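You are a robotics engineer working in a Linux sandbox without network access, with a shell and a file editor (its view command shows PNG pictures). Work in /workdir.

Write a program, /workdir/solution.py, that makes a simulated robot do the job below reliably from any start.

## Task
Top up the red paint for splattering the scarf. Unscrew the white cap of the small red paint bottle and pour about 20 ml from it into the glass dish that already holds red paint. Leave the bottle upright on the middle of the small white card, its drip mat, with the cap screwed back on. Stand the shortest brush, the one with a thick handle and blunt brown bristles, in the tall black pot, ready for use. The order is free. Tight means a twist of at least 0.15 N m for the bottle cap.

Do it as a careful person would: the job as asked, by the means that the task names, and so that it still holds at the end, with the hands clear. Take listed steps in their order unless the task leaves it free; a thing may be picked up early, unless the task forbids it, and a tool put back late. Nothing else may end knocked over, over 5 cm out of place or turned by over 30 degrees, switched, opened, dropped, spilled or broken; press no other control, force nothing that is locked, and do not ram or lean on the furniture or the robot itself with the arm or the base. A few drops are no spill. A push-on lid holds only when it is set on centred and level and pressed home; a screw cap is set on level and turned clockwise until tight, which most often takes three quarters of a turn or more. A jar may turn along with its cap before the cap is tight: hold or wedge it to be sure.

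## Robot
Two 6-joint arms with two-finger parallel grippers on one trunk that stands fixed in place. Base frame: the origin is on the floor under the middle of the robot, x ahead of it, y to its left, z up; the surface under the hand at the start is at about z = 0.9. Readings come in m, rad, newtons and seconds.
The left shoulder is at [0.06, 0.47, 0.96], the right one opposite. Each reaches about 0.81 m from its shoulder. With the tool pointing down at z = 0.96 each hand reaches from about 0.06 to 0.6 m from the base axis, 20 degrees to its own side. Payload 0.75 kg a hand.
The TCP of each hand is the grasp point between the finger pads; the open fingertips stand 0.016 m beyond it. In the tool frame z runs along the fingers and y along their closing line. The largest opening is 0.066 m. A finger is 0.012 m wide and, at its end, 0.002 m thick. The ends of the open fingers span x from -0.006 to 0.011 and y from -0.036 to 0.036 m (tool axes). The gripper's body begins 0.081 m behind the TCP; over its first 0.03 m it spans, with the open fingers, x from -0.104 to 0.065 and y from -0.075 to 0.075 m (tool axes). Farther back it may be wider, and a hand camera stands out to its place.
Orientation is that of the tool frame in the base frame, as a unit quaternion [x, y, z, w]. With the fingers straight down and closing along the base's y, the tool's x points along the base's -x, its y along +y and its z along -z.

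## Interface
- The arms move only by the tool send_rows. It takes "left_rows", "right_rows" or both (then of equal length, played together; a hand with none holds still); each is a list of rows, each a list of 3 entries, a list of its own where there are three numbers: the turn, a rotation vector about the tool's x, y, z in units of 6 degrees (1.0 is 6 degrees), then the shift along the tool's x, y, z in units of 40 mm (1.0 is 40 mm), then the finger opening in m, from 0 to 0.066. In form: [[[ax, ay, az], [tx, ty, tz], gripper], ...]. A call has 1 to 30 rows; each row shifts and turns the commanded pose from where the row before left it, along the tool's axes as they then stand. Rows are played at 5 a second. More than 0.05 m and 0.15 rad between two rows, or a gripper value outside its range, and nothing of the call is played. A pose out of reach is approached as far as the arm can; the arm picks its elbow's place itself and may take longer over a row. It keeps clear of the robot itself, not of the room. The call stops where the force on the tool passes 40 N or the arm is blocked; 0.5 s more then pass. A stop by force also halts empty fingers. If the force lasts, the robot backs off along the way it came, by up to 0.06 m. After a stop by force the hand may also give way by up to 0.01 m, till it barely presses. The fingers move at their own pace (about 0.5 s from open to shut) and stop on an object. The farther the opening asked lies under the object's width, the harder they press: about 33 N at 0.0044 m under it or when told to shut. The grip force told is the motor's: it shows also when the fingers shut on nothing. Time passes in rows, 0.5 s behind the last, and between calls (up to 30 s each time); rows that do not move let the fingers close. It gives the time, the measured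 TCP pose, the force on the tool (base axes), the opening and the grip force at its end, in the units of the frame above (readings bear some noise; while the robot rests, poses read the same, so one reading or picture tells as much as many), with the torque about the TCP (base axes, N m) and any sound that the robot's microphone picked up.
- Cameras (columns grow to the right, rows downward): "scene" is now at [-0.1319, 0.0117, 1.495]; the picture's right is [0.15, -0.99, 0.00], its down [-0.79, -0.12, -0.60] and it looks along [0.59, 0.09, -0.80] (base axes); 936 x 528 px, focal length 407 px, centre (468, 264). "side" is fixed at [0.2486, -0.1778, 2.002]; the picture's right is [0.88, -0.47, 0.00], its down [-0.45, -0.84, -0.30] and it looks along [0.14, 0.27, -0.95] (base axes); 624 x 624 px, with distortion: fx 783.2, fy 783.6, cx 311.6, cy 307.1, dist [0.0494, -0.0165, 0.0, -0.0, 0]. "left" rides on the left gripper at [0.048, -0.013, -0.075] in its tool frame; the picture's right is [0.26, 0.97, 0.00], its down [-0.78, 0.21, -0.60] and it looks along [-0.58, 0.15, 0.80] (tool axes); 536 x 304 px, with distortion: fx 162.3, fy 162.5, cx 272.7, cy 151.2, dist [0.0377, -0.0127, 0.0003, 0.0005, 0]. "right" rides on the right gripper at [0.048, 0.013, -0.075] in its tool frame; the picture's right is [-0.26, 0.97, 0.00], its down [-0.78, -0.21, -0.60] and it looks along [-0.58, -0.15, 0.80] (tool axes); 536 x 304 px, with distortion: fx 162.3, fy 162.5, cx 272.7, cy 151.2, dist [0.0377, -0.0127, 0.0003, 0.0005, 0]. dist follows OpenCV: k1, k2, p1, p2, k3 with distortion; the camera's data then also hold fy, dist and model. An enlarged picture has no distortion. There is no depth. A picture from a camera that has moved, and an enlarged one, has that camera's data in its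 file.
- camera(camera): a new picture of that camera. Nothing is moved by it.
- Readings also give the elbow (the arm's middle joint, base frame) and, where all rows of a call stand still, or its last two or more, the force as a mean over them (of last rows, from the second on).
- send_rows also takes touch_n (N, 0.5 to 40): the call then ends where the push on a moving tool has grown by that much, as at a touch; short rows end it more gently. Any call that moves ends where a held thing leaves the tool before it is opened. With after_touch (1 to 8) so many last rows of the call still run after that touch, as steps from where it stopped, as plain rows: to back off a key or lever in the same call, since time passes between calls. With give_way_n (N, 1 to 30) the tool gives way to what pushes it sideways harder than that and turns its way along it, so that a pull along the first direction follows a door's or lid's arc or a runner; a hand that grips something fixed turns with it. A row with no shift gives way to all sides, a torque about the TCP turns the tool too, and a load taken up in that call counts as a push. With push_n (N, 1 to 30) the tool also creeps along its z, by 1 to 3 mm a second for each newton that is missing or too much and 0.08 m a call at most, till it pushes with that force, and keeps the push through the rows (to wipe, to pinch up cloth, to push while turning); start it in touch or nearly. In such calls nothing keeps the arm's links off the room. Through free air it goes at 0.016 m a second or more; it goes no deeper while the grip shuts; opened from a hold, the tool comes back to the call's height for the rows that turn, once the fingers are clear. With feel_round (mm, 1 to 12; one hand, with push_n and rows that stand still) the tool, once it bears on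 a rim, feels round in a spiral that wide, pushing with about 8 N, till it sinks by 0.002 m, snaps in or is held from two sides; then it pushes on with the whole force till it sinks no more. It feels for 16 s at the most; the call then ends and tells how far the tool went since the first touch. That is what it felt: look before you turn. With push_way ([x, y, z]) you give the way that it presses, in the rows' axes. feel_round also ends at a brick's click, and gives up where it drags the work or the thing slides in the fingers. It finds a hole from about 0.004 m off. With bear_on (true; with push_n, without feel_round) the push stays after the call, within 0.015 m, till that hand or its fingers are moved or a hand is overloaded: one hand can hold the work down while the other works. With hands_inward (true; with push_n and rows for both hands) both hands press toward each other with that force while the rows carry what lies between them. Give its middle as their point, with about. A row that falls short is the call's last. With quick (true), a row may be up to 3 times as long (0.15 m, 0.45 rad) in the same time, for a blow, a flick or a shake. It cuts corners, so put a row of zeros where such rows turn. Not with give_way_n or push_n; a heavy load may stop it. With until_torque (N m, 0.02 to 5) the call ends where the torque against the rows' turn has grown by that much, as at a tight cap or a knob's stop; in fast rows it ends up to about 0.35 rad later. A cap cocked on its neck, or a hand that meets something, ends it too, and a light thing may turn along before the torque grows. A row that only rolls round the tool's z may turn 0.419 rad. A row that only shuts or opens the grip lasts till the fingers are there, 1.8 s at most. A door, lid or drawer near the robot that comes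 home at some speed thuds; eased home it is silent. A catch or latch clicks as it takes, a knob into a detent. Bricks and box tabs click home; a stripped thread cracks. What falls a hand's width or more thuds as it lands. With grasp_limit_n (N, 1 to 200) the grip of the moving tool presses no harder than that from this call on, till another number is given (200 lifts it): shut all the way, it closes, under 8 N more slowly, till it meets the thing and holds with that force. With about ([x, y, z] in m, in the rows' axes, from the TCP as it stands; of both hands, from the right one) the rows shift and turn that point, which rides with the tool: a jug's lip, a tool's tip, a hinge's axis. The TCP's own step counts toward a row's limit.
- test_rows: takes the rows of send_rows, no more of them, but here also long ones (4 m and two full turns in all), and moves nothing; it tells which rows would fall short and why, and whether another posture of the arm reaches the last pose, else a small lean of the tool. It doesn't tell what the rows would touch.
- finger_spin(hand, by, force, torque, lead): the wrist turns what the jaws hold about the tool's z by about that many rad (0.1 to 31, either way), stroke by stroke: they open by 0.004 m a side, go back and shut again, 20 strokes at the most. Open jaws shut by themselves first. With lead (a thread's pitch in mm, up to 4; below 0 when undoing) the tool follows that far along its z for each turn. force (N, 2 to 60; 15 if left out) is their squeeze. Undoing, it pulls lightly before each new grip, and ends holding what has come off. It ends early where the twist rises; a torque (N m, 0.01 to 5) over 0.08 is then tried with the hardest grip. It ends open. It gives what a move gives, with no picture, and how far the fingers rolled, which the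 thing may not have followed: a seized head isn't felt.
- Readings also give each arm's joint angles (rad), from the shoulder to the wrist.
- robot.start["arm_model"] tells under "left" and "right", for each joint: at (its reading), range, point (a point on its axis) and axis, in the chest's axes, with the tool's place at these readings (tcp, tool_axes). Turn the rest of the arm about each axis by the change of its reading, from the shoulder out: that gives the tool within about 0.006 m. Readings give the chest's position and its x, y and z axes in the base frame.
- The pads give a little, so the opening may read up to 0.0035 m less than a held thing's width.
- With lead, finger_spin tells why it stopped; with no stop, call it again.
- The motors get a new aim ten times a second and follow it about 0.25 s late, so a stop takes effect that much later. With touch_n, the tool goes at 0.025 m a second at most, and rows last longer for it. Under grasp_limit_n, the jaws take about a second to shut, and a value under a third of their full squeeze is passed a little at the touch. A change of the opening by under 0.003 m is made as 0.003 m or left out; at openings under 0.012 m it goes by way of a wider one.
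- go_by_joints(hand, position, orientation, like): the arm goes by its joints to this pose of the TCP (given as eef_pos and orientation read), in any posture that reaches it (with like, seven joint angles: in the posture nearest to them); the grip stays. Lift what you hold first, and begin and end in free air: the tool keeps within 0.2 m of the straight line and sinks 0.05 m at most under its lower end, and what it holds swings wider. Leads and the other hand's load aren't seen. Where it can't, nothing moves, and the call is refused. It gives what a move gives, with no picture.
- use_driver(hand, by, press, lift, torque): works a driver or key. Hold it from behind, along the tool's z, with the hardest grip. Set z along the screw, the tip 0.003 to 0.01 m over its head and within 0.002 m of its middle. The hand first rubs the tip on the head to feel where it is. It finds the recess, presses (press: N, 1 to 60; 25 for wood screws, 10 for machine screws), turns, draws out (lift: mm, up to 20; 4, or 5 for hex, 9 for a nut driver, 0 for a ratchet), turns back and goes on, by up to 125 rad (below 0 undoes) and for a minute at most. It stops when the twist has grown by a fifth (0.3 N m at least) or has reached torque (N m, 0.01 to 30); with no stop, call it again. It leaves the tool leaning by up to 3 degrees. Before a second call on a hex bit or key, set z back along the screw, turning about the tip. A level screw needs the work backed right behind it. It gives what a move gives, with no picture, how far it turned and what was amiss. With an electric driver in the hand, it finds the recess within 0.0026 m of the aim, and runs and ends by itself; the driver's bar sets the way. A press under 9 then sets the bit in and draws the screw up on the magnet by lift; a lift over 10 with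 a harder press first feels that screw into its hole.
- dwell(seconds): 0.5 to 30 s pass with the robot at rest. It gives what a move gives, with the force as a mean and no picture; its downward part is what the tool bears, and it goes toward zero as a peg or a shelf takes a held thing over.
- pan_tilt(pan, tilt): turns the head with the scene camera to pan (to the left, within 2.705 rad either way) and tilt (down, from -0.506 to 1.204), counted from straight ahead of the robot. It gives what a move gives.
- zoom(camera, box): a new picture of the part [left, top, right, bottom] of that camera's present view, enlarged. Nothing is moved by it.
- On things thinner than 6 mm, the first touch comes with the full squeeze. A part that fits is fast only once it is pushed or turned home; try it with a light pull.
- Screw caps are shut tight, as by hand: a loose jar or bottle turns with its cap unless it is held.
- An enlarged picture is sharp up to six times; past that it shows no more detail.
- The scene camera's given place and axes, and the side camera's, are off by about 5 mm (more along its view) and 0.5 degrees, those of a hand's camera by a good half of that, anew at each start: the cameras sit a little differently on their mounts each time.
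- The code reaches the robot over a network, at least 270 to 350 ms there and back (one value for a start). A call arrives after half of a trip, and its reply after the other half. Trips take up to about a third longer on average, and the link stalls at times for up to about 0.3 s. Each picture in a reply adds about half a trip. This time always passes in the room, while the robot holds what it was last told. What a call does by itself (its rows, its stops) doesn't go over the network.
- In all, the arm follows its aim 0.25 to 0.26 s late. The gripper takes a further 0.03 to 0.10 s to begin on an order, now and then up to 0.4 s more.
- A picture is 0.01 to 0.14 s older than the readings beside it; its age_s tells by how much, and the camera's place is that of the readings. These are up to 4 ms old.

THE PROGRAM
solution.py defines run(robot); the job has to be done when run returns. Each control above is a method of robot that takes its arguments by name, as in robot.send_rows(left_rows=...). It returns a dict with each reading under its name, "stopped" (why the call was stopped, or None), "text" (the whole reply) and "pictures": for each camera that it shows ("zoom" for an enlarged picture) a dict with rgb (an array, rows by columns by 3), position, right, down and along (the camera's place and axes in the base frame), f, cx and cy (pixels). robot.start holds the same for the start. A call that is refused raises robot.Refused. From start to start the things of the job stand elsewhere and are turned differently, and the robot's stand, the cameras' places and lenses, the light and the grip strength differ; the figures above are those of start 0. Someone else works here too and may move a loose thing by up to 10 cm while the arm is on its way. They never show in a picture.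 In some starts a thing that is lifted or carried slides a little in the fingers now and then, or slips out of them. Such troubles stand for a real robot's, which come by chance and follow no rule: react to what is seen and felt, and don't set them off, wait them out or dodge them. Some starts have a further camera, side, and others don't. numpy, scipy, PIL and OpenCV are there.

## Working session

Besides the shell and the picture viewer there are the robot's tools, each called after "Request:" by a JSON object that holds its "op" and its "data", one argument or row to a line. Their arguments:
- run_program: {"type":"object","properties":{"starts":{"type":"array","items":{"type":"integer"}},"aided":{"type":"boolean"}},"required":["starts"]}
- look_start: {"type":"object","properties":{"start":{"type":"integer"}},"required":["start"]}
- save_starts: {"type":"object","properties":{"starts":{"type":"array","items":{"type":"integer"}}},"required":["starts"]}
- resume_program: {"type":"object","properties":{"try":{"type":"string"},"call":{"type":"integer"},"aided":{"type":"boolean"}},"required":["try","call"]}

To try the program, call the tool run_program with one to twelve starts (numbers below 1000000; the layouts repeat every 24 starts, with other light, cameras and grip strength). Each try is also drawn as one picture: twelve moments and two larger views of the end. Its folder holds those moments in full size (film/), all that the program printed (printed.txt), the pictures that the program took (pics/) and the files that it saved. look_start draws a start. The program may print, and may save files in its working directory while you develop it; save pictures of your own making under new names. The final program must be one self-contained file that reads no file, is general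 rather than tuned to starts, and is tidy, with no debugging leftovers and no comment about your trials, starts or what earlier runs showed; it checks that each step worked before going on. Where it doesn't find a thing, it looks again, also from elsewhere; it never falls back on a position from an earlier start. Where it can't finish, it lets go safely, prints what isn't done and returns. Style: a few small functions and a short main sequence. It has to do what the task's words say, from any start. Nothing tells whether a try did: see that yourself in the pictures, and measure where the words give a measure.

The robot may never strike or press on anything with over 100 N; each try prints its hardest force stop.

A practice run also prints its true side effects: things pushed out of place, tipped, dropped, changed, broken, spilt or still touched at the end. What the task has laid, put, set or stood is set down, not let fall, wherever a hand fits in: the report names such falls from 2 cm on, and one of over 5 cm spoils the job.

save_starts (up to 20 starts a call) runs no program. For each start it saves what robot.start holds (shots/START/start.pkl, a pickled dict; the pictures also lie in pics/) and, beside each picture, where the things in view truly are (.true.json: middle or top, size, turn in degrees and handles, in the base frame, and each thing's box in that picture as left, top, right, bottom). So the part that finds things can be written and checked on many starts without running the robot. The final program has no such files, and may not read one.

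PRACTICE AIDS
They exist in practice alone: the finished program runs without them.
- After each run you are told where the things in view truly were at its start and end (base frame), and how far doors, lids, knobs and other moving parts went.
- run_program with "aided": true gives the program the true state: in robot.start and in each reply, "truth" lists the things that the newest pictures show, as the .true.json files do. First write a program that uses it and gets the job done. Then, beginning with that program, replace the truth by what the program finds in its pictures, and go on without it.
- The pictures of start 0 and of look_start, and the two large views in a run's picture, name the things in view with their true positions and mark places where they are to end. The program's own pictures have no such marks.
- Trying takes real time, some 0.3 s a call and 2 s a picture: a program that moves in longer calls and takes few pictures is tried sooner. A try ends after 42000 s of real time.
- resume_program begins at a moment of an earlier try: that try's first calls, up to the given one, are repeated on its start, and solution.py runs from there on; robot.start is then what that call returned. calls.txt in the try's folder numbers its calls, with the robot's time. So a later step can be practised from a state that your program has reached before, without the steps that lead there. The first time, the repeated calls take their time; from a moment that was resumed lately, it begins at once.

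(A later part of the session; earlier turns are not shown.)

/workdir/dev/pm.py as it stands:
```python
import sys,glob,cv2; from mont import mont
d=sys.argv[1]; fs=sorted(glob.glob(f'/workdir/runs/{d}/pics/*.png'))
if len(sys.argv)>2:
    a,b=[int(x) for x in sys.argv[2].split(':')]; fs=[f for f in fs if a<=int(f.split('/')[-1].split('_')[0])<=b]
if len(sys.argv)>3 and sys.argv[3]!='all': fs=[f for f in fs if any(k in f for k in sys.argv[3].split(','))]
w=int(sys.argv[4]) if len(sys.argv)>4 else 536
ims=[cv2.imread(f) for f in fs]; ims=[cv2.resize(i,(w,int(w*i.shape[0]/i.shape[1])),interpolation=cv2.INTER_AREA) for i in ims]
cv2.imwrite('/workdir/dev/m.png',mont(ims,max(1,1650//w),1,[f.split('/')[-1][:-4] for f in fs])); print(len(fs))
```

Request:
{"op": "resume_program", "data": {
  "try": "016_start1",
  "call": 208,
  "aided": true
}}

```text
start 1: the program ran to its end; ended at 403 s after 22 calls; force stops 0; side effects: red bottle is still touched; red bottle/cap is still touched; picture: runs/017_start1/film.png
truly, at the start (base frame, m): paint bottle middle [0.501, -0.1, 0.948], turned -90.0 degrees; red paint dish middle [0.369, 0.02, 0.918], turned -17.0 degrees; blank gift card middle [0.425, -0.09, 0.9], turned 0.0 degrees; stencil brush middle [0.336, -0.234, 0.907], turned -80.0 degrees; brush pot middle [0.443, -0.308, 0.962], turned 169.0 degrees; bottle cap middle [0.502, -0.1, 0.988], turned -90.0 degrees; yellow paint dish middle [0.631, -0.262, 0.918], turned 70.0 degrees
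truly, at the end (base frame, m): paint bottle middle [0.285, -0.073, 0.95], turned -66.0 degrees; red paint dish middle [0.369, 0.02, 0.918], turned -17.0 degrees; blank gift card middle [0.425, -0.09, 0.9], turned 0.0 degrees; stencil brush middle [0.336, -0.234, 0.907], turned -80.0 degrees; brush pot middle [0.443, -0.308, 0.962], turned 169.0 degrees; bottle cap middle [0.285, -0.193, 1.021], turned -131.0 degrees; yellow paint dish middle [0.631, -0.262, 0.918], turned 70.0 degrees; water glass middle [0.674, 0.005, 0.98], turned -90.0 degrees; black paint dish middle [0.712, -0.275, 0.918], turned 30.0 degrees
up 209 pos [288.  -73.9 996. ] q5 -2.484 open 0.0288 32.0 F [-5.6, -7.2, -6.1] M [0.25, -0.19, -0.02]
   L 209 pos [288.3 -73.2 943.1] q5 -0.866 open 0.0288 29.8 F [0.7, -1.8, -1.3] M [0.04, 0.11, 0.18]
   truth [([0.285, -0.073, 0.949], -66.0, 1), ([0.285, -0.073, 0.994], -131.0, 1)]
up 212 pos [ 288.2  -73.6 1002.3] q5 -2.484 open 0.0288 31.6 F [-3.4, -6.8, -8.6] M [0.22, -0.18, 0.04]
   L 212 pos [288.1 -73.3 943.3] q5 -0.866 open 0.0288 29.6 F [0.9, -0.5, -0.7] M [0.06, 0.05, 0.02]
   truth [([0.285, -0.073, 0.949], -66.0, 1), ([0.285, -0.073, 1.0], -131.0, 1)]
up 215 pos [ 287.8  -73.5 1015.3] q5 -2.482 open 0.0288 32.0 F [-0.3, -1.2, -9.1] M [0.26, -0.08, 0.0]
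   L 215 pos [287.9 -73.5 943.2] q5 -0.866 open 0.0288 29.8 F [0.5, -1.2, -1.9] M [0.04, 0.06, 0.03]
   truth [([0.285, -0.073, 0.949], -66.0, 1), ([0.284, -0.073, 1.013], -131.0, 1)]
up 218 pos [ 288.2  -73.1 1039.5] q5 -2.482 open 0.0288 32.0 F [-2.5, -4.9, -8.7] M [0.27, -0.06, 0.0]
   L 218 pos [287.8 -73.5 943.4] q5 -0.866 open 0.0288 29.8 F [0.3, -0.6, -2.0] M [0.05, 0.07, 0.01]
   truth [([0.285, -0.073, 0.949], -66.0, 1), ([0.284, -0.072, 1.037], -131.0, 2)]
   truth [([0.285, -0.073, 0.95], -66.0, 1), ([0.285, -0.193, 1.021], -131.0, 2)]
[{'name': 'paint bottle', 'centre': [0.285, -0.073, 0.95], 'size': [0.034, 0.034, 0.094], 'yaw': -66.0, 'tilt': 1, 'foot_top_z': [0.902, 0.998]}, {'name': 'red paint dish', 'centre': [0.369, 0.02, 0.918], 'size': [0.069, 0.069, 0.036], 'yaw': -17.0, 'tilt': 0, 'foot_top_z': [0.9, 0.936]}, {'name': 'bottle cap', 'centre': [0.285, -0.193, 1.021], 'size': [0.03, 0.03, 0.022], 'yaw': -131.0, 'tilt': 2, 'foot_top_z': [1.01, 1.033]}]
== checkpoint off call 230
```

```bash
cd /workdir; cat runs/017_start1/printed.txt | head -12; python dev/pm.py 017_start1 250:999 all 800
```

```text
up 209 pos [288.  -73.9 996. ] q5 -2.484 open 0.0288 32.0 F [-5.6, -7.2, -6.1] M [0.25, -0.19, -0.02]
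   L 209 pos [288.3 -73.2 943.1] q5 -0.866 open 0.0288 29.8 F [0.7, -1.8, -1.3] M [0.04, 0.11, 0.18]
   truth [([0.285, -0.073, 0.949], -66.0, 1), ([0.285, -0.073, 0.994], -131.0, 1)]
up 212 pos [ 288.2  -73.6 1002.3] q5 -2.484 open 0.0288 31.6 F [-3.4, -6.8, -8.6] M [0.22, -0.18, 0.04]
   L 212 pos [288.1 -73.3 943.3] q5 -0.866 open 0.0288 29.6 F [0.9, -0.5, -0.7] M [0.06, 0.05, 0.02]
   truth [([0.285, -0.073, 0.949], -66.0, 1), ([0.285, -0.073, 1.0], -131.0, 1)]
up 215 pos [ 287.8  -73.5 1015.3] q5 -2.482 open 0.0288 32.0 F [-0.3, -1.2, -9.1] M [0.26, -0.08, 0.0]
   L 215 pos [287.9 -73.5 943.2] q5 -0.866 open 0.0288 29.8 F [0.5, -1.2, -1.9] M [0.04, 0.06, 0.03]
   truth [([0.285, -0.073, 0.949], -66.0, 1), ([0.284, -0.073, 1.013], -131.0, 1)]
up 218 pos [ 288.2  -73.1 1039.5] q5 -2.482 open 0.0288 32.0 F [-2.5, -4.9, -8.7] M [0.27, -0.06, 0.0]
   L 218 pos [287.8 -73.5 943.4] q5 -0.866 open 0.0288 29.8 F [0.3, -0.6, -2.0] M [0.05, 0.07, 0.01]
   truth [([0.285, -0.073, 0.949], -66.0, 1), ([0.284, -0.072, 1.037], -131.0, 2)]
10
```

View /workdir/dev/m.png

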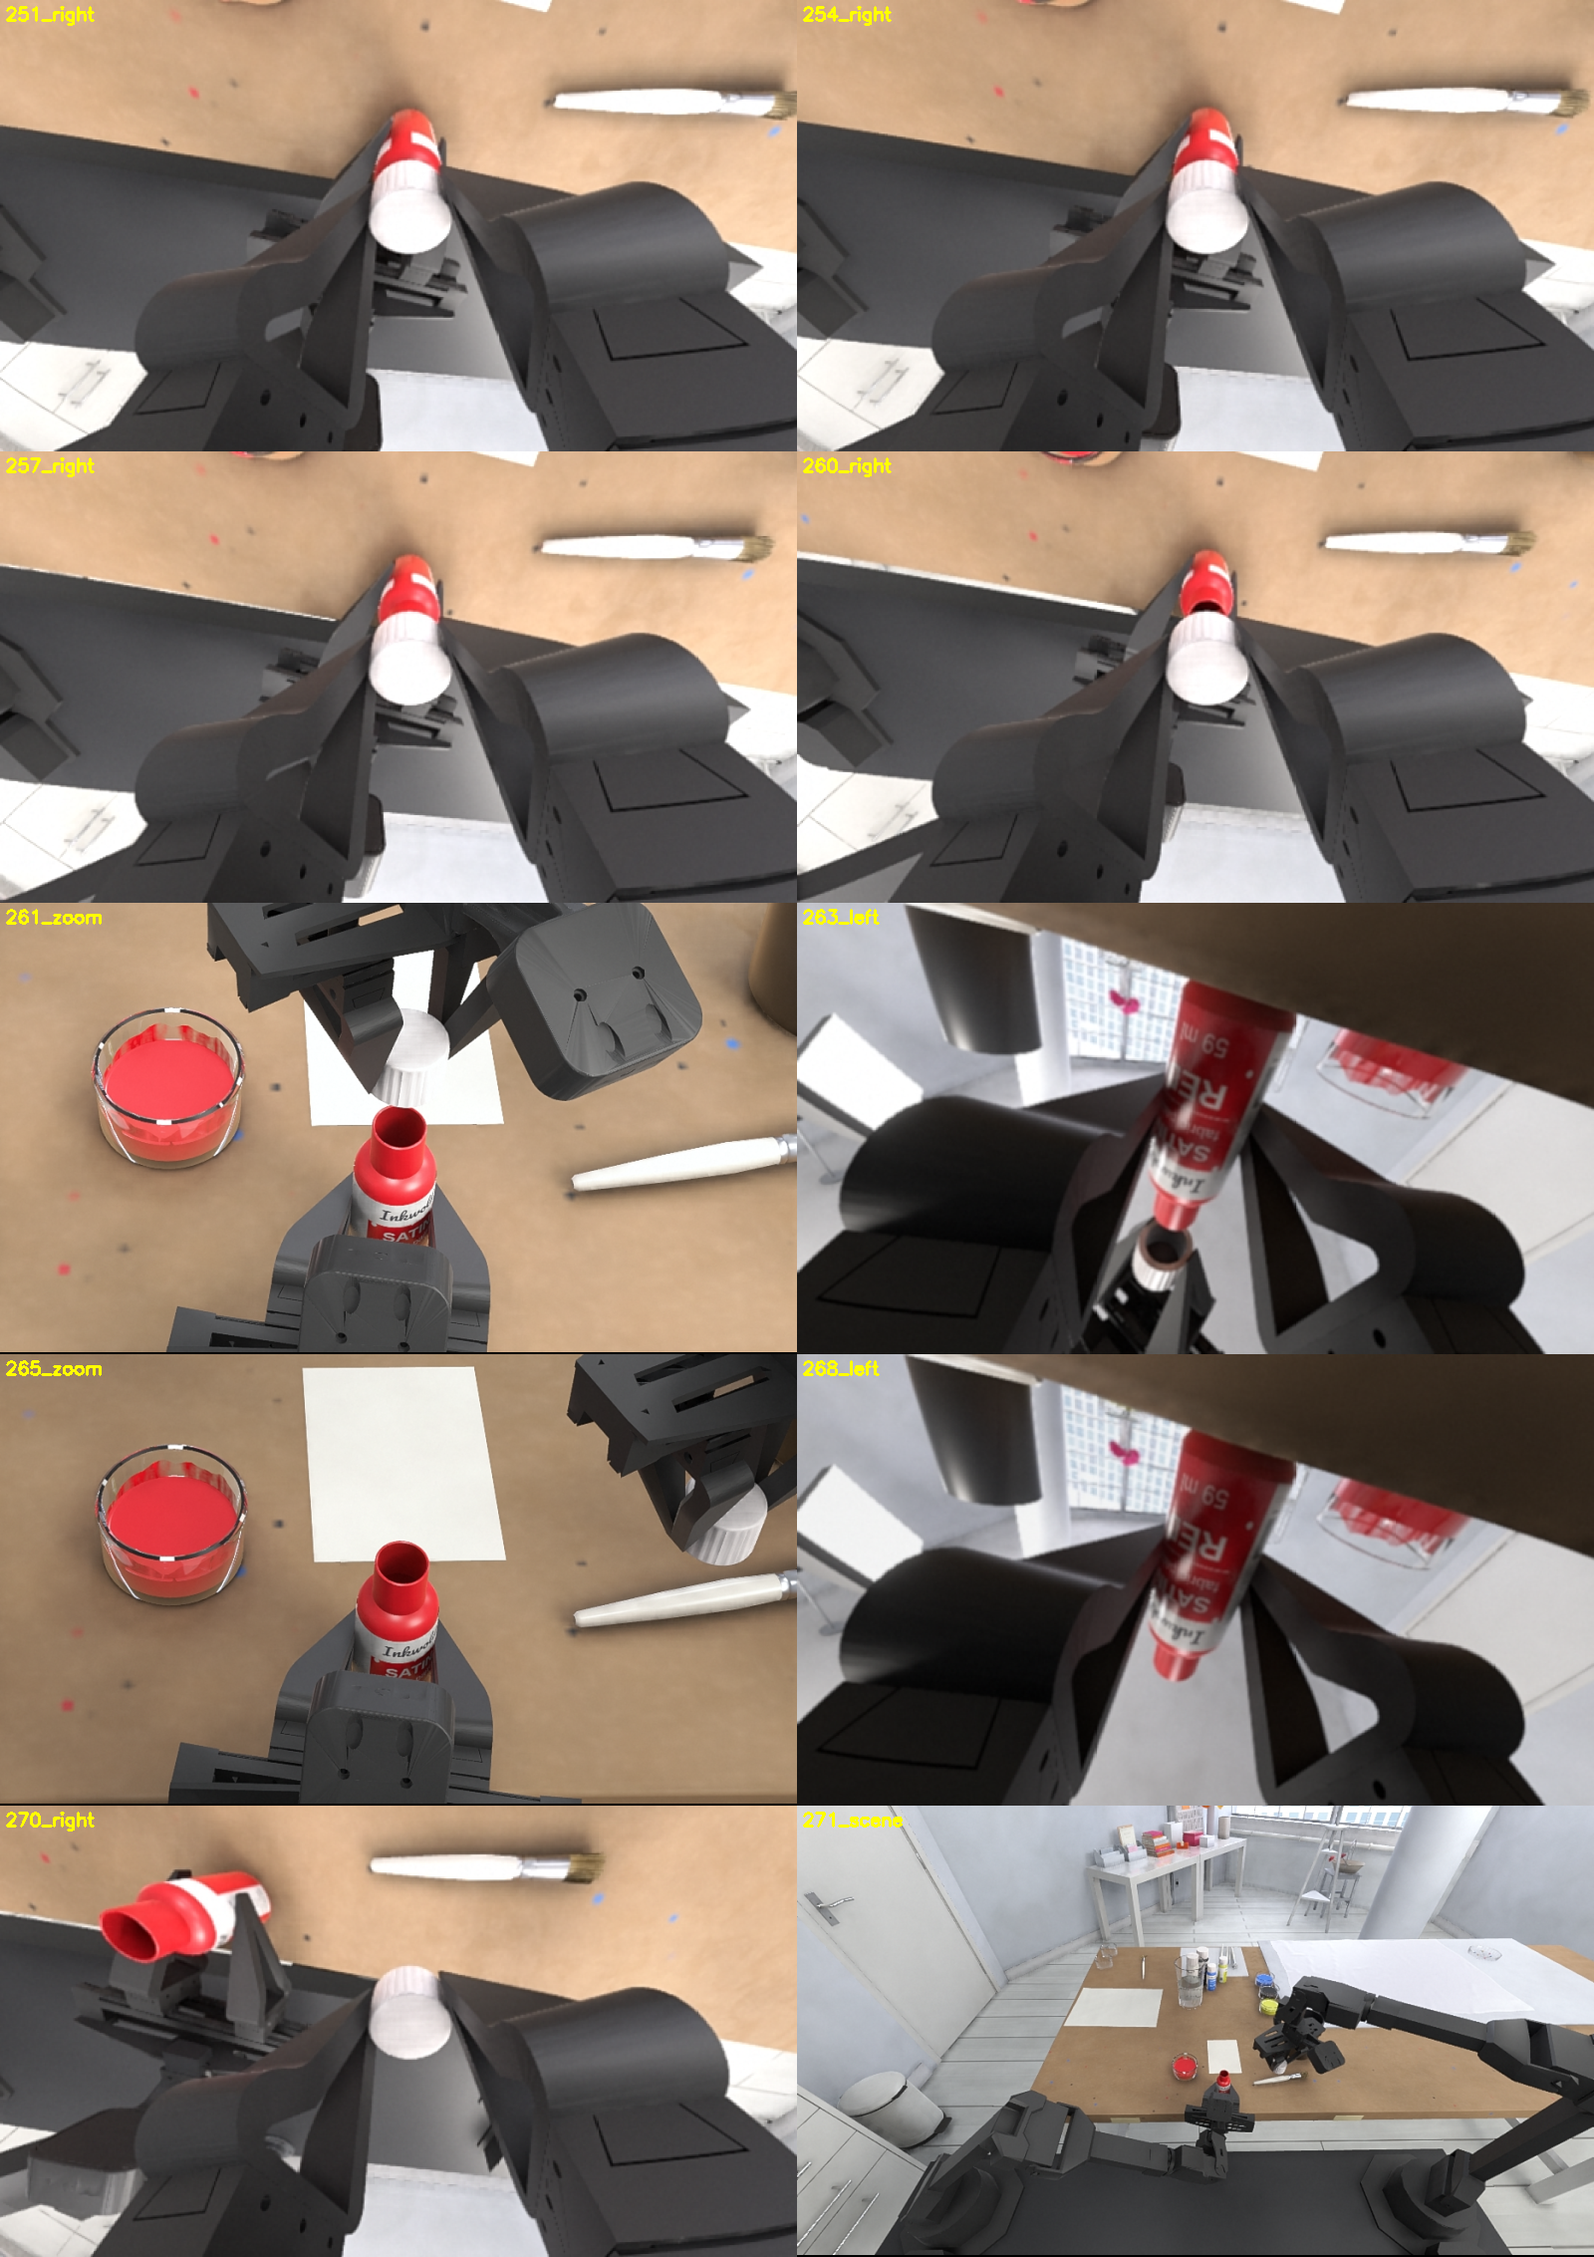

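```bash
cd /workdir; ls; wc -l src/*.py dev/*.py; cat src/a_geometry.py src/b_vision.py
```

```text
dev
pics
runs
shots
solution.py
src
start0
  115 src/a_geometry.py
  191 src/b_vision.py
   77 src/c_things.py
  140 src/d_arm.py
  255 src/e_cell.py
   58 src/f_moves.py
   44 src/g_bottle.py
   43 dev/core.py
   22 dev/e1.py
   17 dev/e2.py
   32 dev/e3.py
   34 dev/e4.py
   35 dev/e5.py
   36 dev/e6.py
   15 dev/e7.py
   15 dev/e8.py
   57 dev/efit.py
   53 dev/lib0.py
    7 dev/m1.py
   13 dev/mont.py
    8 dev/pm.py
   15 dev/t1.py
   17 dev/t2.py
   12 dev/t3.py
    6 dev/t4.py
    9 dev/t5.py
    8 dev/t6.py
    6 dev/t7.py
 1340 total
import cv2
import numpy as np
from scipy.spatial.distance import cdist
from scipy.spatial.transform import Rotation

# ---------------------------------------------------------------- geometry

MM = 0.001
DEG = np.pi / 180
TABLE = 0.9
UP = np.array([0.0, 0.0, 1.0])


def unit(v):
    return v / np.linalg.norm(v, axis=-1, keepdims=True)


def shift(x=0.0, y=0.0, z=0.0):
    T = np.eye(4)
    T[:3, 3] = x, y, z
    return T


def turn(axis, angle):
    """Rotation about the x (0), y (1) or z (2) axis as a 4 x 4 pose."""
    T, i, j = np.eye(4), (axis + 1) % 3, (axis + 2) % 3
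    T[i, i] = T[j, j] = np.cos(angle)
    T[j, i] = np.sin(angle)
    T[i, j] = -T[j, i]
    return T


def motion(v):
    """Pose from a shift and a rotation vector."""
    T = shift(*v[:3])
    T[:3, :3] = cv2.Rodrigues(np.asarray(v[3:6], float))[0]
    return T


def twist(T):
    """Shift and rotation vector of a pose."""
    return np.r_[T[:3, 3], Rotation.from_matrix(T[:3, :3]).as_rotvec()]


def inv(T):
    out = np.eye(4)
    out[:3, :3] = T[:3, :3].T
    out[:3, 3] = -T[:3, 3] @ T[:3, :3]
    return out


def apply(T, points):
    return points @ T[:3, :3].T + T[:3, 3]


def angle_between(a, b):
    return np.arccos(np.clip(unit(a) @ unit(b), -1, 1))


def between(A, B, step, turn_step):
    """Poses on the straight way from A (left out) to B."""
    v = twist(inv(A) @ B)
    n = int(max(1, np.ceil(np.linalg.norm(v[:3]) / step), np.ceil(np.linalg.norm(v[3:]) / turn_step)))
    return [A @ motion(v * (i + 1) / n) for i in range(n)]


# ---------------------------------------------------------------- kinematics

SIGN = {"left": -1, "right": 1}
UPPER_ARM, FOREARM, HAND, ELBOW_OFFSET = 0.3059, 0.3, 0.1998, 0.1966
JOINT_LOW = np.array([-3.054, -1.815, 0.035, -3.054, -1.833, -3.054])
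JOINT_HIGH = np.array([3.054, 1.222, 3.106, 3.054, 2.199, 3.054])
LINK_TO_TOOL = turn(1, np.pi / 2)


def shoulder(hand):
    return np.array([0.06, -0.47 * SIGN[hand], 0.96])


def tool_pose(point, heading, pitch, roll=0.0):
    """TCP at the point, the fingers pointing along the heading and down by the pitch."""
    return shift(*point) @ turn(2, heading) @ turn(1, pitch) @ turn(0, roll) @ LINK_TO_TOOL


def bearing(hand, point):
    d = point[:2] - shoulder(hand)[:2]
    return np.arctan2(d[1], d[0])


def links(hand, q):
    """Elbow and wrist points and the tool's pose for six joint angles."""
    s = SIGN[hand]
    base = shift(*shoulder(hand)) @ turn(2, s * q[0])
    elbow = base @ turn(1, q[1] + ELBOW_OFFSET) @ shift(z=UPPER_ARM)
    wrist = elbow @ turn(1, q[2] - ELBOW_OFFSET - np.pi / 2) @ shift(FOREARM)
    tool = wrist @ turn(0, s * q[3]) @ turn(1, q[4]) @ turn(0, s * q[5]) @ shift(HAND) @ LINK_TO_TOOL
    return elbow[:3, 3], wrist[:3, 3], tool


def postures(hand, T):
    """The joint angles, elbow up, that put the tool at T."""
    w = T[:3, 3] - HAND * T[:3, 2] - shoulder(hand)
    d = np.linalg.norm(w)
    if not 0.1 < d < UPPER_ARM + FOREARM:
        return []
    yaw, lean = np.arctan2(w[1], w[0]), np.arctan2(np.hypot(w[0], w[1]), w[2])
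    upper = lean - np.arccos((UPPER_ARM**2 + d * d - FOREARM**2) / (2 * UPPER_ARM * d)) - ELBOW_OFFSET
    fore = lean + np.arccos((FOREARM**2 + d * d - UPPER_ARM**2) / (2 * FOREARM * d))
    W = (turn(2, yaw) @ turn(1, fore - np.pi / 2)).T @ T @ LINK_TO_TOOL.T
    s, bend = SIGN[hand], np.arccos(np.clip(W[0, 0], -1, 1))
    found = [np.array([s * yaw, upper, fore - upper, s * np.arctan2(f * W[1, 0], -f * W[2, 0]), f * bend,
                       s * np.arctan2(f * W[0, 1], f * W[0, 2])]) for f in (1, -1)]
    return [q for q in found if (q > JOINT_LOW).all() and (q < JOINT_HIGH).all()]


# ---------------------------------------------------------------- pictures

class View:
    """A picture without distortion, with the pose that its camera was read to have."""

    def __init__(self, picture):
        rgb, self.f = picture["rgb"], picture["f"]
        self.centre = np.array([picture["cx"], picture["cy"]]) - 0.5
        if "dist" in picture:
            lens = np.array([[self.f, 0, self.centre[0]], [0, picture["fy"], self.centre[1]], [0, 0, 1]])
            self.f, self.centre = 2 * self.f, 2 * self.centre
            ideal = np.array([[self.f, 0, self.centre[0]], [0, self.f, self.centre[1]], [0, 0, 1]])
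            size = 2 * rgb.shape[1], 2 * rgb.shape[0]
            maps = cv2.initUndistortRectifyMap(lens, picture["dist"], None, ideal, size, cv2.CV_32FC1)
            rgb = cv2.remap(rgb, *maps, cv2.INTER_CUBIC, borderMode=cv2.BORDER_REPLICATE)
        self.rgb = rgb
        self.size = np.array(rgb.shape[1::-1])
        self.lab = cv2.GaussianBlur(cv2.cvtColor(rgb, cv2.COLOR_RGB2LAB).astype(np.float32), (0, 0), 1.1)
        u, _, v = np.linalg.svd(np.stack([picture["right"], picture["down"], picture["along"]], 1))
        self.read = shift(*picture["position"])
        self.read[:3, :3] = u @ v
        self.pose = self.read
        self.blockers = np.zeros((0, 4))

    def pixels(self, points):
        """Where points given in the camera's frame show."""
        return self.centre + self.f * points[..., :2] / np.maximum(points[..., 2:], 1e-3)

    def project(self, points):
        return self.pixels(apply(inv(self.pose), points))

    def inside(self, pixels, border=4):
        return ((pixels > border) & (pixels < self.size - 1 - border)).all(-1)

    def hidden(self, points):
        """Which points, given in the camera's frame, lie behind one of the blocking balls."""
        centres, radii = self.blockers[:, :3], self.blockers[:, 3]
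        along = unit(points) @ centres.T
        near = (centres ** 2).sum(1) - along ** 2 < radii ** 2
        return (near & (along > 0) & (along < np.linalg.norm(points, axis=1)[:, None])).any(1)


def sample(image, pixels):
    """The image's values at an array of pixels of any shape."""
    flat = pixels.reshape(-1, 2).astype(np.float32)
    padded = np.resize(flat, (-(-len(flat) // 1024), 1024, 2))
    values = cv2.remap(image, padded, None, cv2.INTER_LINEAR, borderMode=cv2.BORDER_REPLICATE)
    return values.reshape(-1, *image.shape[2:])[:len(flat)].reshape(*pixels.shape[:-1], *image.shape[2:])


# ---------------------------------------------------------------- outlines and their fit to edges

def segment(a, b, gap):
    """Points along an edge, each with the edge's direction."""
    a, b = np.array(a, float), np.array(b, float)
    t = np.linspace(0.05, 0.95, max(3, int(np.linalg.norm(b - a) / gap)))[:, None]
    return np.hstack([a + (b - a) * t, np.tile(unit(b - a), (len(t), 1))])


def polygon(corners, gap):
    edges = np.vstack([segment(a, b, gap) for a, b in zip(corners, np.roll(corners, 1, 0))])
    return lambda eye: edges


def revolved(walls, rings, gap):
    """Outline of a body of revolution about z, in mm.

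    A wall is (r0, z0, r1, z1). A ring is (r, z, face): its near half always shows, and its far half
    from above where face is 1 or from below where it is -1.
    """
    def outline(eye):
        eye, parts = eye / MM, []
        towards, distance = np.arctan2(eye[1], eye[0]), max(np.hypot(eye[0], eye[1]), 1e-6)
        for r0, z0, r1, z1 in walls:
            grazing = (r0 + (r1 - r0) / (z1 - z0) * (eye[2] - z0)) / distance
            if abs(grazing) < 0.95:
                for a in towards + np.arccos(grazing) * np.array([1, -1]):
                    c, s = np.cos(a), np.sin(a)
                    parts.append(segment([r0 * c, r0 * s, z0], [r1 * c, r1 * s, z1], gap))
        for r, z, face in rings:
            a = np.arange(0, 2 * np.pi, gap / r)
            a = a[(distance * np.cos(a - towards) > r) | (face * (eye[2] - z) > 0)]
            parts.append(np.stack([r * np.cos(a), r * np.sin(a), z + 0 * a, -np.sin(a), np.cos(a), 0 * a], 1))
        return np.vstack(parts) * [MM, MM, MM, 1, 1, 1]
    return outline


def placed(outline, T):
    """The outline of a thing that is fixed at T in another frame."""
    def moved(eye):
        edges = outline(apply(inv(T), eye))
        return np.hstack([apply(T, edges[:, :3]), edges[:, 3:] @ T[:3, :3].T])
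    return moved


def expected_edges(view, outline, T):
    """The visible outline of a thing at T in the camera's frame: its points, their pixels and normals."""
    edges = outline(inv(T)[:3, 3])
    points = apply(T, edges[:, :3])
    pixels = view.pixels(points)
    along = view.pixels(points + 1e-4 * edges[:, 3:] @ T[:3, :3].T) - pixels + 1e-12
    keep = (points[:, 2] > 0.02) & view.inside(pixels) & ~view.hidden(points)
    return edges[keep, :3], pixels[keep], unit(along[keep])[:, ::-1] * [1, -1]


def best_overlay(view, pixels, normals, reach, roll):
    """The pixels shifted by up to reach and turned by up to roll so that they lie on the most edges."""
    gradient = np.dstack([cv2.Sobel(view.lab, -1, 1, 0), cv2.Sobel(view.lab, -1, 0, 1)]) / 8
    steps = np.arange(-int(reach / 2), int(reach / 2) + 1) * 2
    moves = np.stack(np.meshgrid(steps, steps), -1).reshape(-1, 1, 2)
    few = slice(None, None, 1 + len(pixels) // 120)
    middle, best = pixels.mean(0), (-1, pixels)
    turns = int(roll * np.linalg.norm(pixels - middle, axis=1).max() / 4)
    for angle in np.linspace(-roll, roll, 2 * turns + 1) if turns else [0]:
        turned = (pixels - middle) @ turn(2, angle)[:2, :2].T + middle
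        at = np.clip(np.round(turned[few] + moves).astype(int), 0, view.size - 1)
        g = gradient[at[..., 1], at[..., 0]]
        across = np.linalg.norm(g[..., :3] * normals[few, :1] + g[..., 3:] * normals[few, 1:], axis=-1)
        score = (across / (across + 4)).mean(1)
        if score.max() > best[0]:
            best = score.max(), turned + moves[score.argmax()]
    return best[1]


def nearest_edges(view, pixels, normals, reach):
    """The marked edge near each pixel along its normal, and whether there is one."""
    steps = np.arange(-reach - 1, reach + 1.01, 0.5)
    line = sample(view.lab, pixels[:, None] + steps[:, None] * normals[:, None])
    g, steps = np.linalg.norm(line[:, 2:] - line[:, :-2], axis=-1), steps[2:-2]
    a, b, c = g[:, :-2], g[:, 1:-1], g[:, 2:]
    merit = ((b >= a) & (b >= c) & (b > 1.5)) * np.sqrt(b) * np.exp(-(steps / reach) ** 2)
    pick = np.arange(len(g)), merit.argmax(1)
    a, b, c = a[pick], b[pick], c[pick]
    offset = steps[pick[1]] + np.clip(0.25 * (a - c) / np.minimum(a - 2 * b + c, -1e-6), -0.25, 0.25)
    return pixels + offset[:, None] * normals, merit[pick] > 0


def solve(matches, x, spread, noise):
    """Robust least squares: a match is (view, place, points, pixels, normals), x has a prior around zero."""
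    def misses(x):
        return np.concatenate([[0]] + [((view.pixels(apply(place(x), points)) - pixels) * normals).sum(1)
                                       for view, place, points, pixels, normals in matches if len(points)])
    r = misses(x)
    J = np.stack([(misses(x + 1e-3 * s) - r) / 1e-3 for s in np.diag(spread)], 1) / noise
    r, z, dz = r / noise, x / spread, np.zeros(len(x))
    for _ in range(8):
        weighted = J.T / (1 + (r + J @ dz) ** 2) / 4
        dz = -np.linalg.solve(weighted @ J + np.eye(len(x)), weighted @ r + z)
    return x + dz * spread


def overlay_matches(sightings, x, reach, roll=0.0):
    """Matches that pull the sightings of one view, as a whole, to where they fit the picture best."""
    view = sightings[0][0]
    found = [expected_edges(view, outline, place(x)) for _, outline, place in sightings]
    pixels, normals = (np.vstack([f[k] for f in found]) for k in (1, 2))
    if len(pixels) < 10:
        return []
    moved = np.split(best_overlay(view, pixels, normals, reach, roll), np.cumsum([len(f[0]) for f in found]))
    return [(view, s[2], f[0], m, f[2]) for s, f, m in zip(sightings, found, moved)]


def edge_matches(sightings, x, reach):
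    """For each (view, outline, place(x)) the match of its outline with the picture's edges within reach."""
    matches = []
    for view, outline, place in sightings:
        points, pixels, normals = expected_edges(view, outline, place(x))
        edges, ok = nearest_edges(view, pixels, normals, reach) if len(points) else (pixels, slice(0))
        matches.append((view, place, points[ok], edges[ok], normals[ok]))
    return matches


def refine(sightings, x, spread, reaches=(10, 6, 4, 2.5, 2)):
    """Fit x so that the sightings lie on the pictures' edges."""
    for reach in reaches:
        x = solve(edge_matches(sightings, x, reach), x, spread, reach / 4)
    return x


def support(sightings, x):
    """The share of the expected outline that lies on edges."""
    hits = [np.zeros(0, bool)]
    for view, outline, place in sightings:
        _, pixels, normals = expected_edges(view, outline, place(x))
        if len(pixels):
            edges, ok = nearest_edges(view, pixels, normals, 3)
            hits.append(ok & (np.linalg.norm(edges - pixels, axis=1) < 1.5))
    hits = np.concatenate(hits)
    return hits.sum() / max(len(hits), 30)
```

```bash
cd /workdir; cat src/c_things.py src/d_arm.py
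```

```text
# ---------------------------------------------------------------- the things and how they are recognised

def grid(xs, ys, zs):
    """All combinations of the coordinates, given in mm."""
    return np.stack(np.meshgrid(xs, ys, zs), -1).reshape(-1, 3) * MM


def circle(radius, z, n=12):
    a = np.arange(n) * 2 * np.pi / n
    return np.stack([radius * np.cos(a), radius * np.sin(a), z + 0 * a], 1) * MM


BRUSH_AXIS = shift(z=7 * MM) @ turn(1, np.pi / 2)
OUTLINES = {
    "card": polygon(grid([63.5, -63.5], [44.45, -44.45], 0.7)[[0, 1, 3, 2]], 5 * MM),
    "table edge": lambda eye: np.vstack([segment([0, -0.3, z], [0, 0.3, z], 5 * MM) for z in (0, -0.036)]),
    "pot": revolved([(37.9, 20, 39.8, 120)], [(39.9, 124.1, 1)], 6),
    "dish": revolved([], [(34.2, 35.5, 1)], 5),
    "bottle": revolved([(17.2, 5, 17.2, 65), (15.4, 79, 15.4, 96)],
                       [(15.3, 76.9, 0), (15.1, 98.1, 1), (17, 65.6, 0), (16.1, 1, 0)], 4),
    "brush": placed(revolved([(3.7, -72, 7, -8), (7, -3, 6.3, 20), (6.3, 22, 6.8, 50), (7.2, 54, 7.8, 72)],
                             [(7.5, 73, 1), (3, -73.5, -1), (6.3, 20, 0), (7, 52, 0)], 2.5), BRUSH_AXIS),
}
PROBES = {
    "card": [("white", True, grid([-55, -20, 20, 55], [-36, 0, 36], 0)),
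             ("white", False, np.vstack([grid([-40, 0, 40], [-54, 54], 0), grid([-74, 74], [-34, 34], 0)]))],
    "table edge": [("bare", True, grid([-12, 5, 25], [-300, -150, 0, 150, 300], 0)),
                   ("bare", False, grid([-4, -25], [-300, -150, 0, 150, 300], -36))],
    "pot": [("dark", True, grid(0, [-30, -10, 10, 30], [10, 50, 90])), ("dark", True, circle(28, 124)),
            ("dark", False, np.vstack([grid(0, [-52, 52], [20, 70, 120]), grid([-54], [-15, 15], 0)]))],
    "dish": [("red", True, circle(23, 20)), ("red", True, circle(8, 20, 4)), ("red", False, circle(44, 20))],
    "bottle": [("red", True, grid(-12, [-11, 0, 11], [8, 20, 32, 66])), ("white", True, grid(0, [-9, 0, 9], [86, 98])),
               ("red", False, grid(0, [-24, 24], [10, 25, 40])), ("white", False, grid(0, [-24, 24], [70, 90]))],
    "brush": [("white", True, grid([-69, -60, -40, -20, 0, 15, 35, 46], 0, 9)), ("white", False, grid([-60, -30, 0, 30], -14, 9)),
              ("white", False, grid([-60, -30, 0, 30], 14, 9)), ("white", False, grid([-82, 60, 70], 0, 9))],
}
YAWS = {"table edge": np.arange(-15, 16) * DEG, "card": np.arange(-90, 90, 6) * DEG, "brush": np.arange(-180, 180, 5) * DEG}
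WORK_AREA = grid(np.arange(180, 760, 4), np.arange(-450, 450, 4), TABLE / MM)


def colour_maps(view):
    """How red, white, dark or like the bare table each pixel is."""
    light = np.log(cv2.GaussianBlur(view.rgb, (0, 0), 0.8).astype(np.float32) + 6)
    pixels = view.project(WORK_AREA[::7])
    tone = light - np.median(sample(light, pixels[view.inside(pixels)]), 0)
    r, g, b = np.moveaxis(tone, 2, 0)

    def ramp(value, low, high):
        return np.clip((value - low) / (high - low), 0, 1)
    red = ramp(r - g, 0.3, 0.7)
    return {"red": red, "white": ramp(b, 0.25, 0.5) * ramp(g, 0.05, 0.25), "dark": ramp(-r, 0.5, 0.8) * (1 - red),
            "bare": ramp(-abs(r - b), -0.25, -0.12) * ramp(-abs(g), -0.45, -0.25)}


def candidates(view, maps, name, count=3):
    """The likeliest poses of a thing by the colours on and around it, with their scores."""
    def rate(places, yaw):
        score = 1 - 0.02 * abs(places[:, 1])
        for colour, wanted, points in PROBES[name]:
            seen = sample(maps[colour], view.project(places[:, None] + apply(turn(2, yaw), points))).mean(1)
            score = score * (seen if wanted else 1 - 0.8 * seen)
        return score
    yaws, (colour, _, points) = YAWS.get(name, np.zeros(1)), PROBES[name][0]
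    places = WORK_AREA[view.inside(view.project(WORK_AREA))]
    if len(yaws) > 1:
        places = places[sample(maps[colour], view.project(places + [0, 0, points[0, 2]])) > 0.3]
    if not len(places):
        return []
    scores = np.array([rate(places, yaw) for yaw in yaws])
    found = []
    for _ in range(count):
        k, i = np.unravel_index(scores.argmax(), scores.shape)
        found.append((shift(*places[i]) @ turn(2, yaws[k]), scores[k, i]))
        scores[np.ix_(np.cos(yaws - yaws[k]) > -0.5, np.linalg.norm(places - places[i], axis=1) < 0.05)] = 0
    return found


# ---------------------------------------------------------------- the arms

OPEN = 0.066
FRICTION = np.array([0.0025, 0.015, 0.008, 0.003, 0.0035, 0.003])


class Trouble(Exception):
    """A step did not work out."""


def balls(points, radius):
    return np.c_[points, np.full(len(points), radius * MM)]


def carry(T, spheres):
    return np.c_[apply(T, spheres[:, :3]), spheres[:, 3]]


def finger_balls():
    """One finger, on the +y side of a shut gripper, as balls in the tool's frame."""
    parts = []
    for z in (13.5, 10.5, 7, 3, -1.5, -7, -13, -20, -29, -39, -51, -64):
        low, high, inner, radius = (np.interp(-z, [-16, 42, 58], v)
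                                    for v in ([-3, -24, -29], [11, 29, 29], [0, 4, 5], [2, 12, 13]))
        parts.append(balls(grid(np.linspace(low + radius, high - radius, 4), inner + radius, z), radius))
    return np.vstack(parts)


FINGER = finger_balls()
GRIPPER_BODY = np.vstack([
    balls(grid([-7, 7], np.linspace(-63, 63, 9), -90), 17),
    balls(grid([-98, -74], [-12, 12], [-107, -125]), 16),
    balls(grid([-50, -30], 0, -124), 20),
    balls(grid([30, 53], [-13, 13], -87), 15),
    balls(grid(0, 0, [-135, -165, -200]), 38)])


def hand_balls(opening):
    finger = FINGER + [0, opening / 2, 0, 0]
    return np.vstack([finger, finger * [1, -1, 1, 1], GRIPPER_BODY])


class Arm:
    """One arm. Its joints q are as read; its poses are true ones, as far as its error is known."""

    def __init__(self, robot, hand):
        self.robot, self.hand = robot, hand
        self.error = np.zeros(15)
        self.grip, self.load = OPEN, np.zeros((0, 4))
        self.lag, self.q = np.zeros(6), np.zeros(6)
        self.note(robot.start)
        self.lag[:] = 0

    def note(self, reply, aimed=None):
        """Take in a reply's readings. The lag is how far friction holds the joints behind their aim."""
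        q = np.delete(reply[self.hand + "_joint angles"], 2)
        self.lag = np.clip((self.q + self.lag if aimed is None else aimed) - q, -FRICTION, FRICTION)
        self.q, self.opening = q, reply[self.hand + "_opening"]
        self.read = shift(*reply[self.hand + "_eef_pos"])
        self.read[:3, :3] = Rotation.from_quat(reply[self.hand + "_orientation"]).as_matrix()
        return reply

    def pose_at(self, q):
        return shift(*self.error[6:9]) @ links(self.hand, q + self.error[:6])[2]

    @property
    def pose(self):
        return self.pose_at(self.q) @ inv(links(self.hand, self.q)[2]) @ self.read

    def camera_pose(self, q, read, error):
        """Where the hand's camera truly is, given its read pose, joint offsets, base shift and mount error."""
        true = shift(*error[6:9]) @ links(self.hand, q + error[:6])[2]
        return true @ inv(links(self.hand, q)[2]) @ read @ motion(error[9:])

    def postures(self, T):
        return [q - self.error[:6] for q in postures(self.hand, shift(*-self.error[6:9]) @ T)]

    def follow(self, poses, q=None):
        """Joint angles along the poses, without a jump, or None."""
        path = [self.q if q is None else q]
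        for T in poses:
            near = [q for q in self.postures(T) if abs(q - path[-1]).max() < 0.6]
            if not near:
                return None
            path.append(near[0])
        return path[1:]

    def balls(self, q=None, opening=None, load=None):
        """The hand, its load and the forearm as balls (x, y, z, radius)."""
        elbow, wrist, T = links(self.hand, (self.q if q is None else q) + self.error[:6])
        hand = np.vstack([hand_balls(self.opening if opening is None else opening), self.load if load is None else load])
        return np.vstack([carry(T, hand), balls(np.linspace(wrist, elbow, 7)[1:], 40)]) + np.r_[self.error[6:9], 0]

    def send(self, rows, aimed=None, **options):
        return self.note(self.robot.send_rows(**{self.hand + "_rows": rows}, **options), aimed)

    def still(self, rows=1, **options):
        return self.send([[[0, 0, 0], [0, 0, 0], self.grip]] * rows, **options)

    def play(self, path, boost=1.0, **options):
        """Go through the joint angles, a row each, aiming ahead of them by the joints' friction."""
        for first in range(0, len(path), 30):
            rows, q, lag = [], self.q, self.lag
            aim = links(self.hand, q + lag)[2]
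            part = path[first:first + 30]
            for i, step in enumerate(part):
                ahead = part[min(i + 2, len(part) - 1)] - q
                lag = lag + boost * np.clip(abs(ahead) / 0.002 - 0.5, 0, 1) * (FRICTION * np.sign(ahead) - lag)
                q, last, aim = step, aim, links(self.hand, step + lag)[2]
                v = twist(inv(last) @ aim)
                v /= max(1, np.linalg.norm(v[:3]) / 0.049, np.linalg.norm(v[3:]) / 0.149)
                aim = last @ motion(v)
                rows.append([(v[3:] / (6 * DEG)).tolist(), (v[:3] / 0.04).tolist(), self.grip])
            reply = self.send(rows, q + lag, **options)
            if reply["stopped"]:
                return reply["stopped"]
        return None

    def line(self, goal, step=0.01, tolerance=1 * MM, **options):
        """Move straight to a pose and close in on it. Gives the reason if the move was stopped."""
        path = self.follow(between(self.pose, goal, step, 6 * step))
        if path is None:
            raise Trouble(f"the {self.hand} arm cannot follow a straight way")
        return self.play(path, **options) or self.settle(goal, tolerance)

    def settle(self, goal, tolerance=1 * MM):
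        for _ in range(6):
            miss = twist(inv(self.pose) @ goal)
            if np.linalg.norm(miss[:3]) < tolerance and np.linalg.norm(miss[3:]) < 8 * tolerance:
                break
            stopped = self.play(self.follow([goal]) or [], boost=0.7)
            if stopped:
                return stopped
        return None

    def set_grip(self, opening, force=200):
        self.grip = opening
        self.still(2, grasp_limit_n=force)
```

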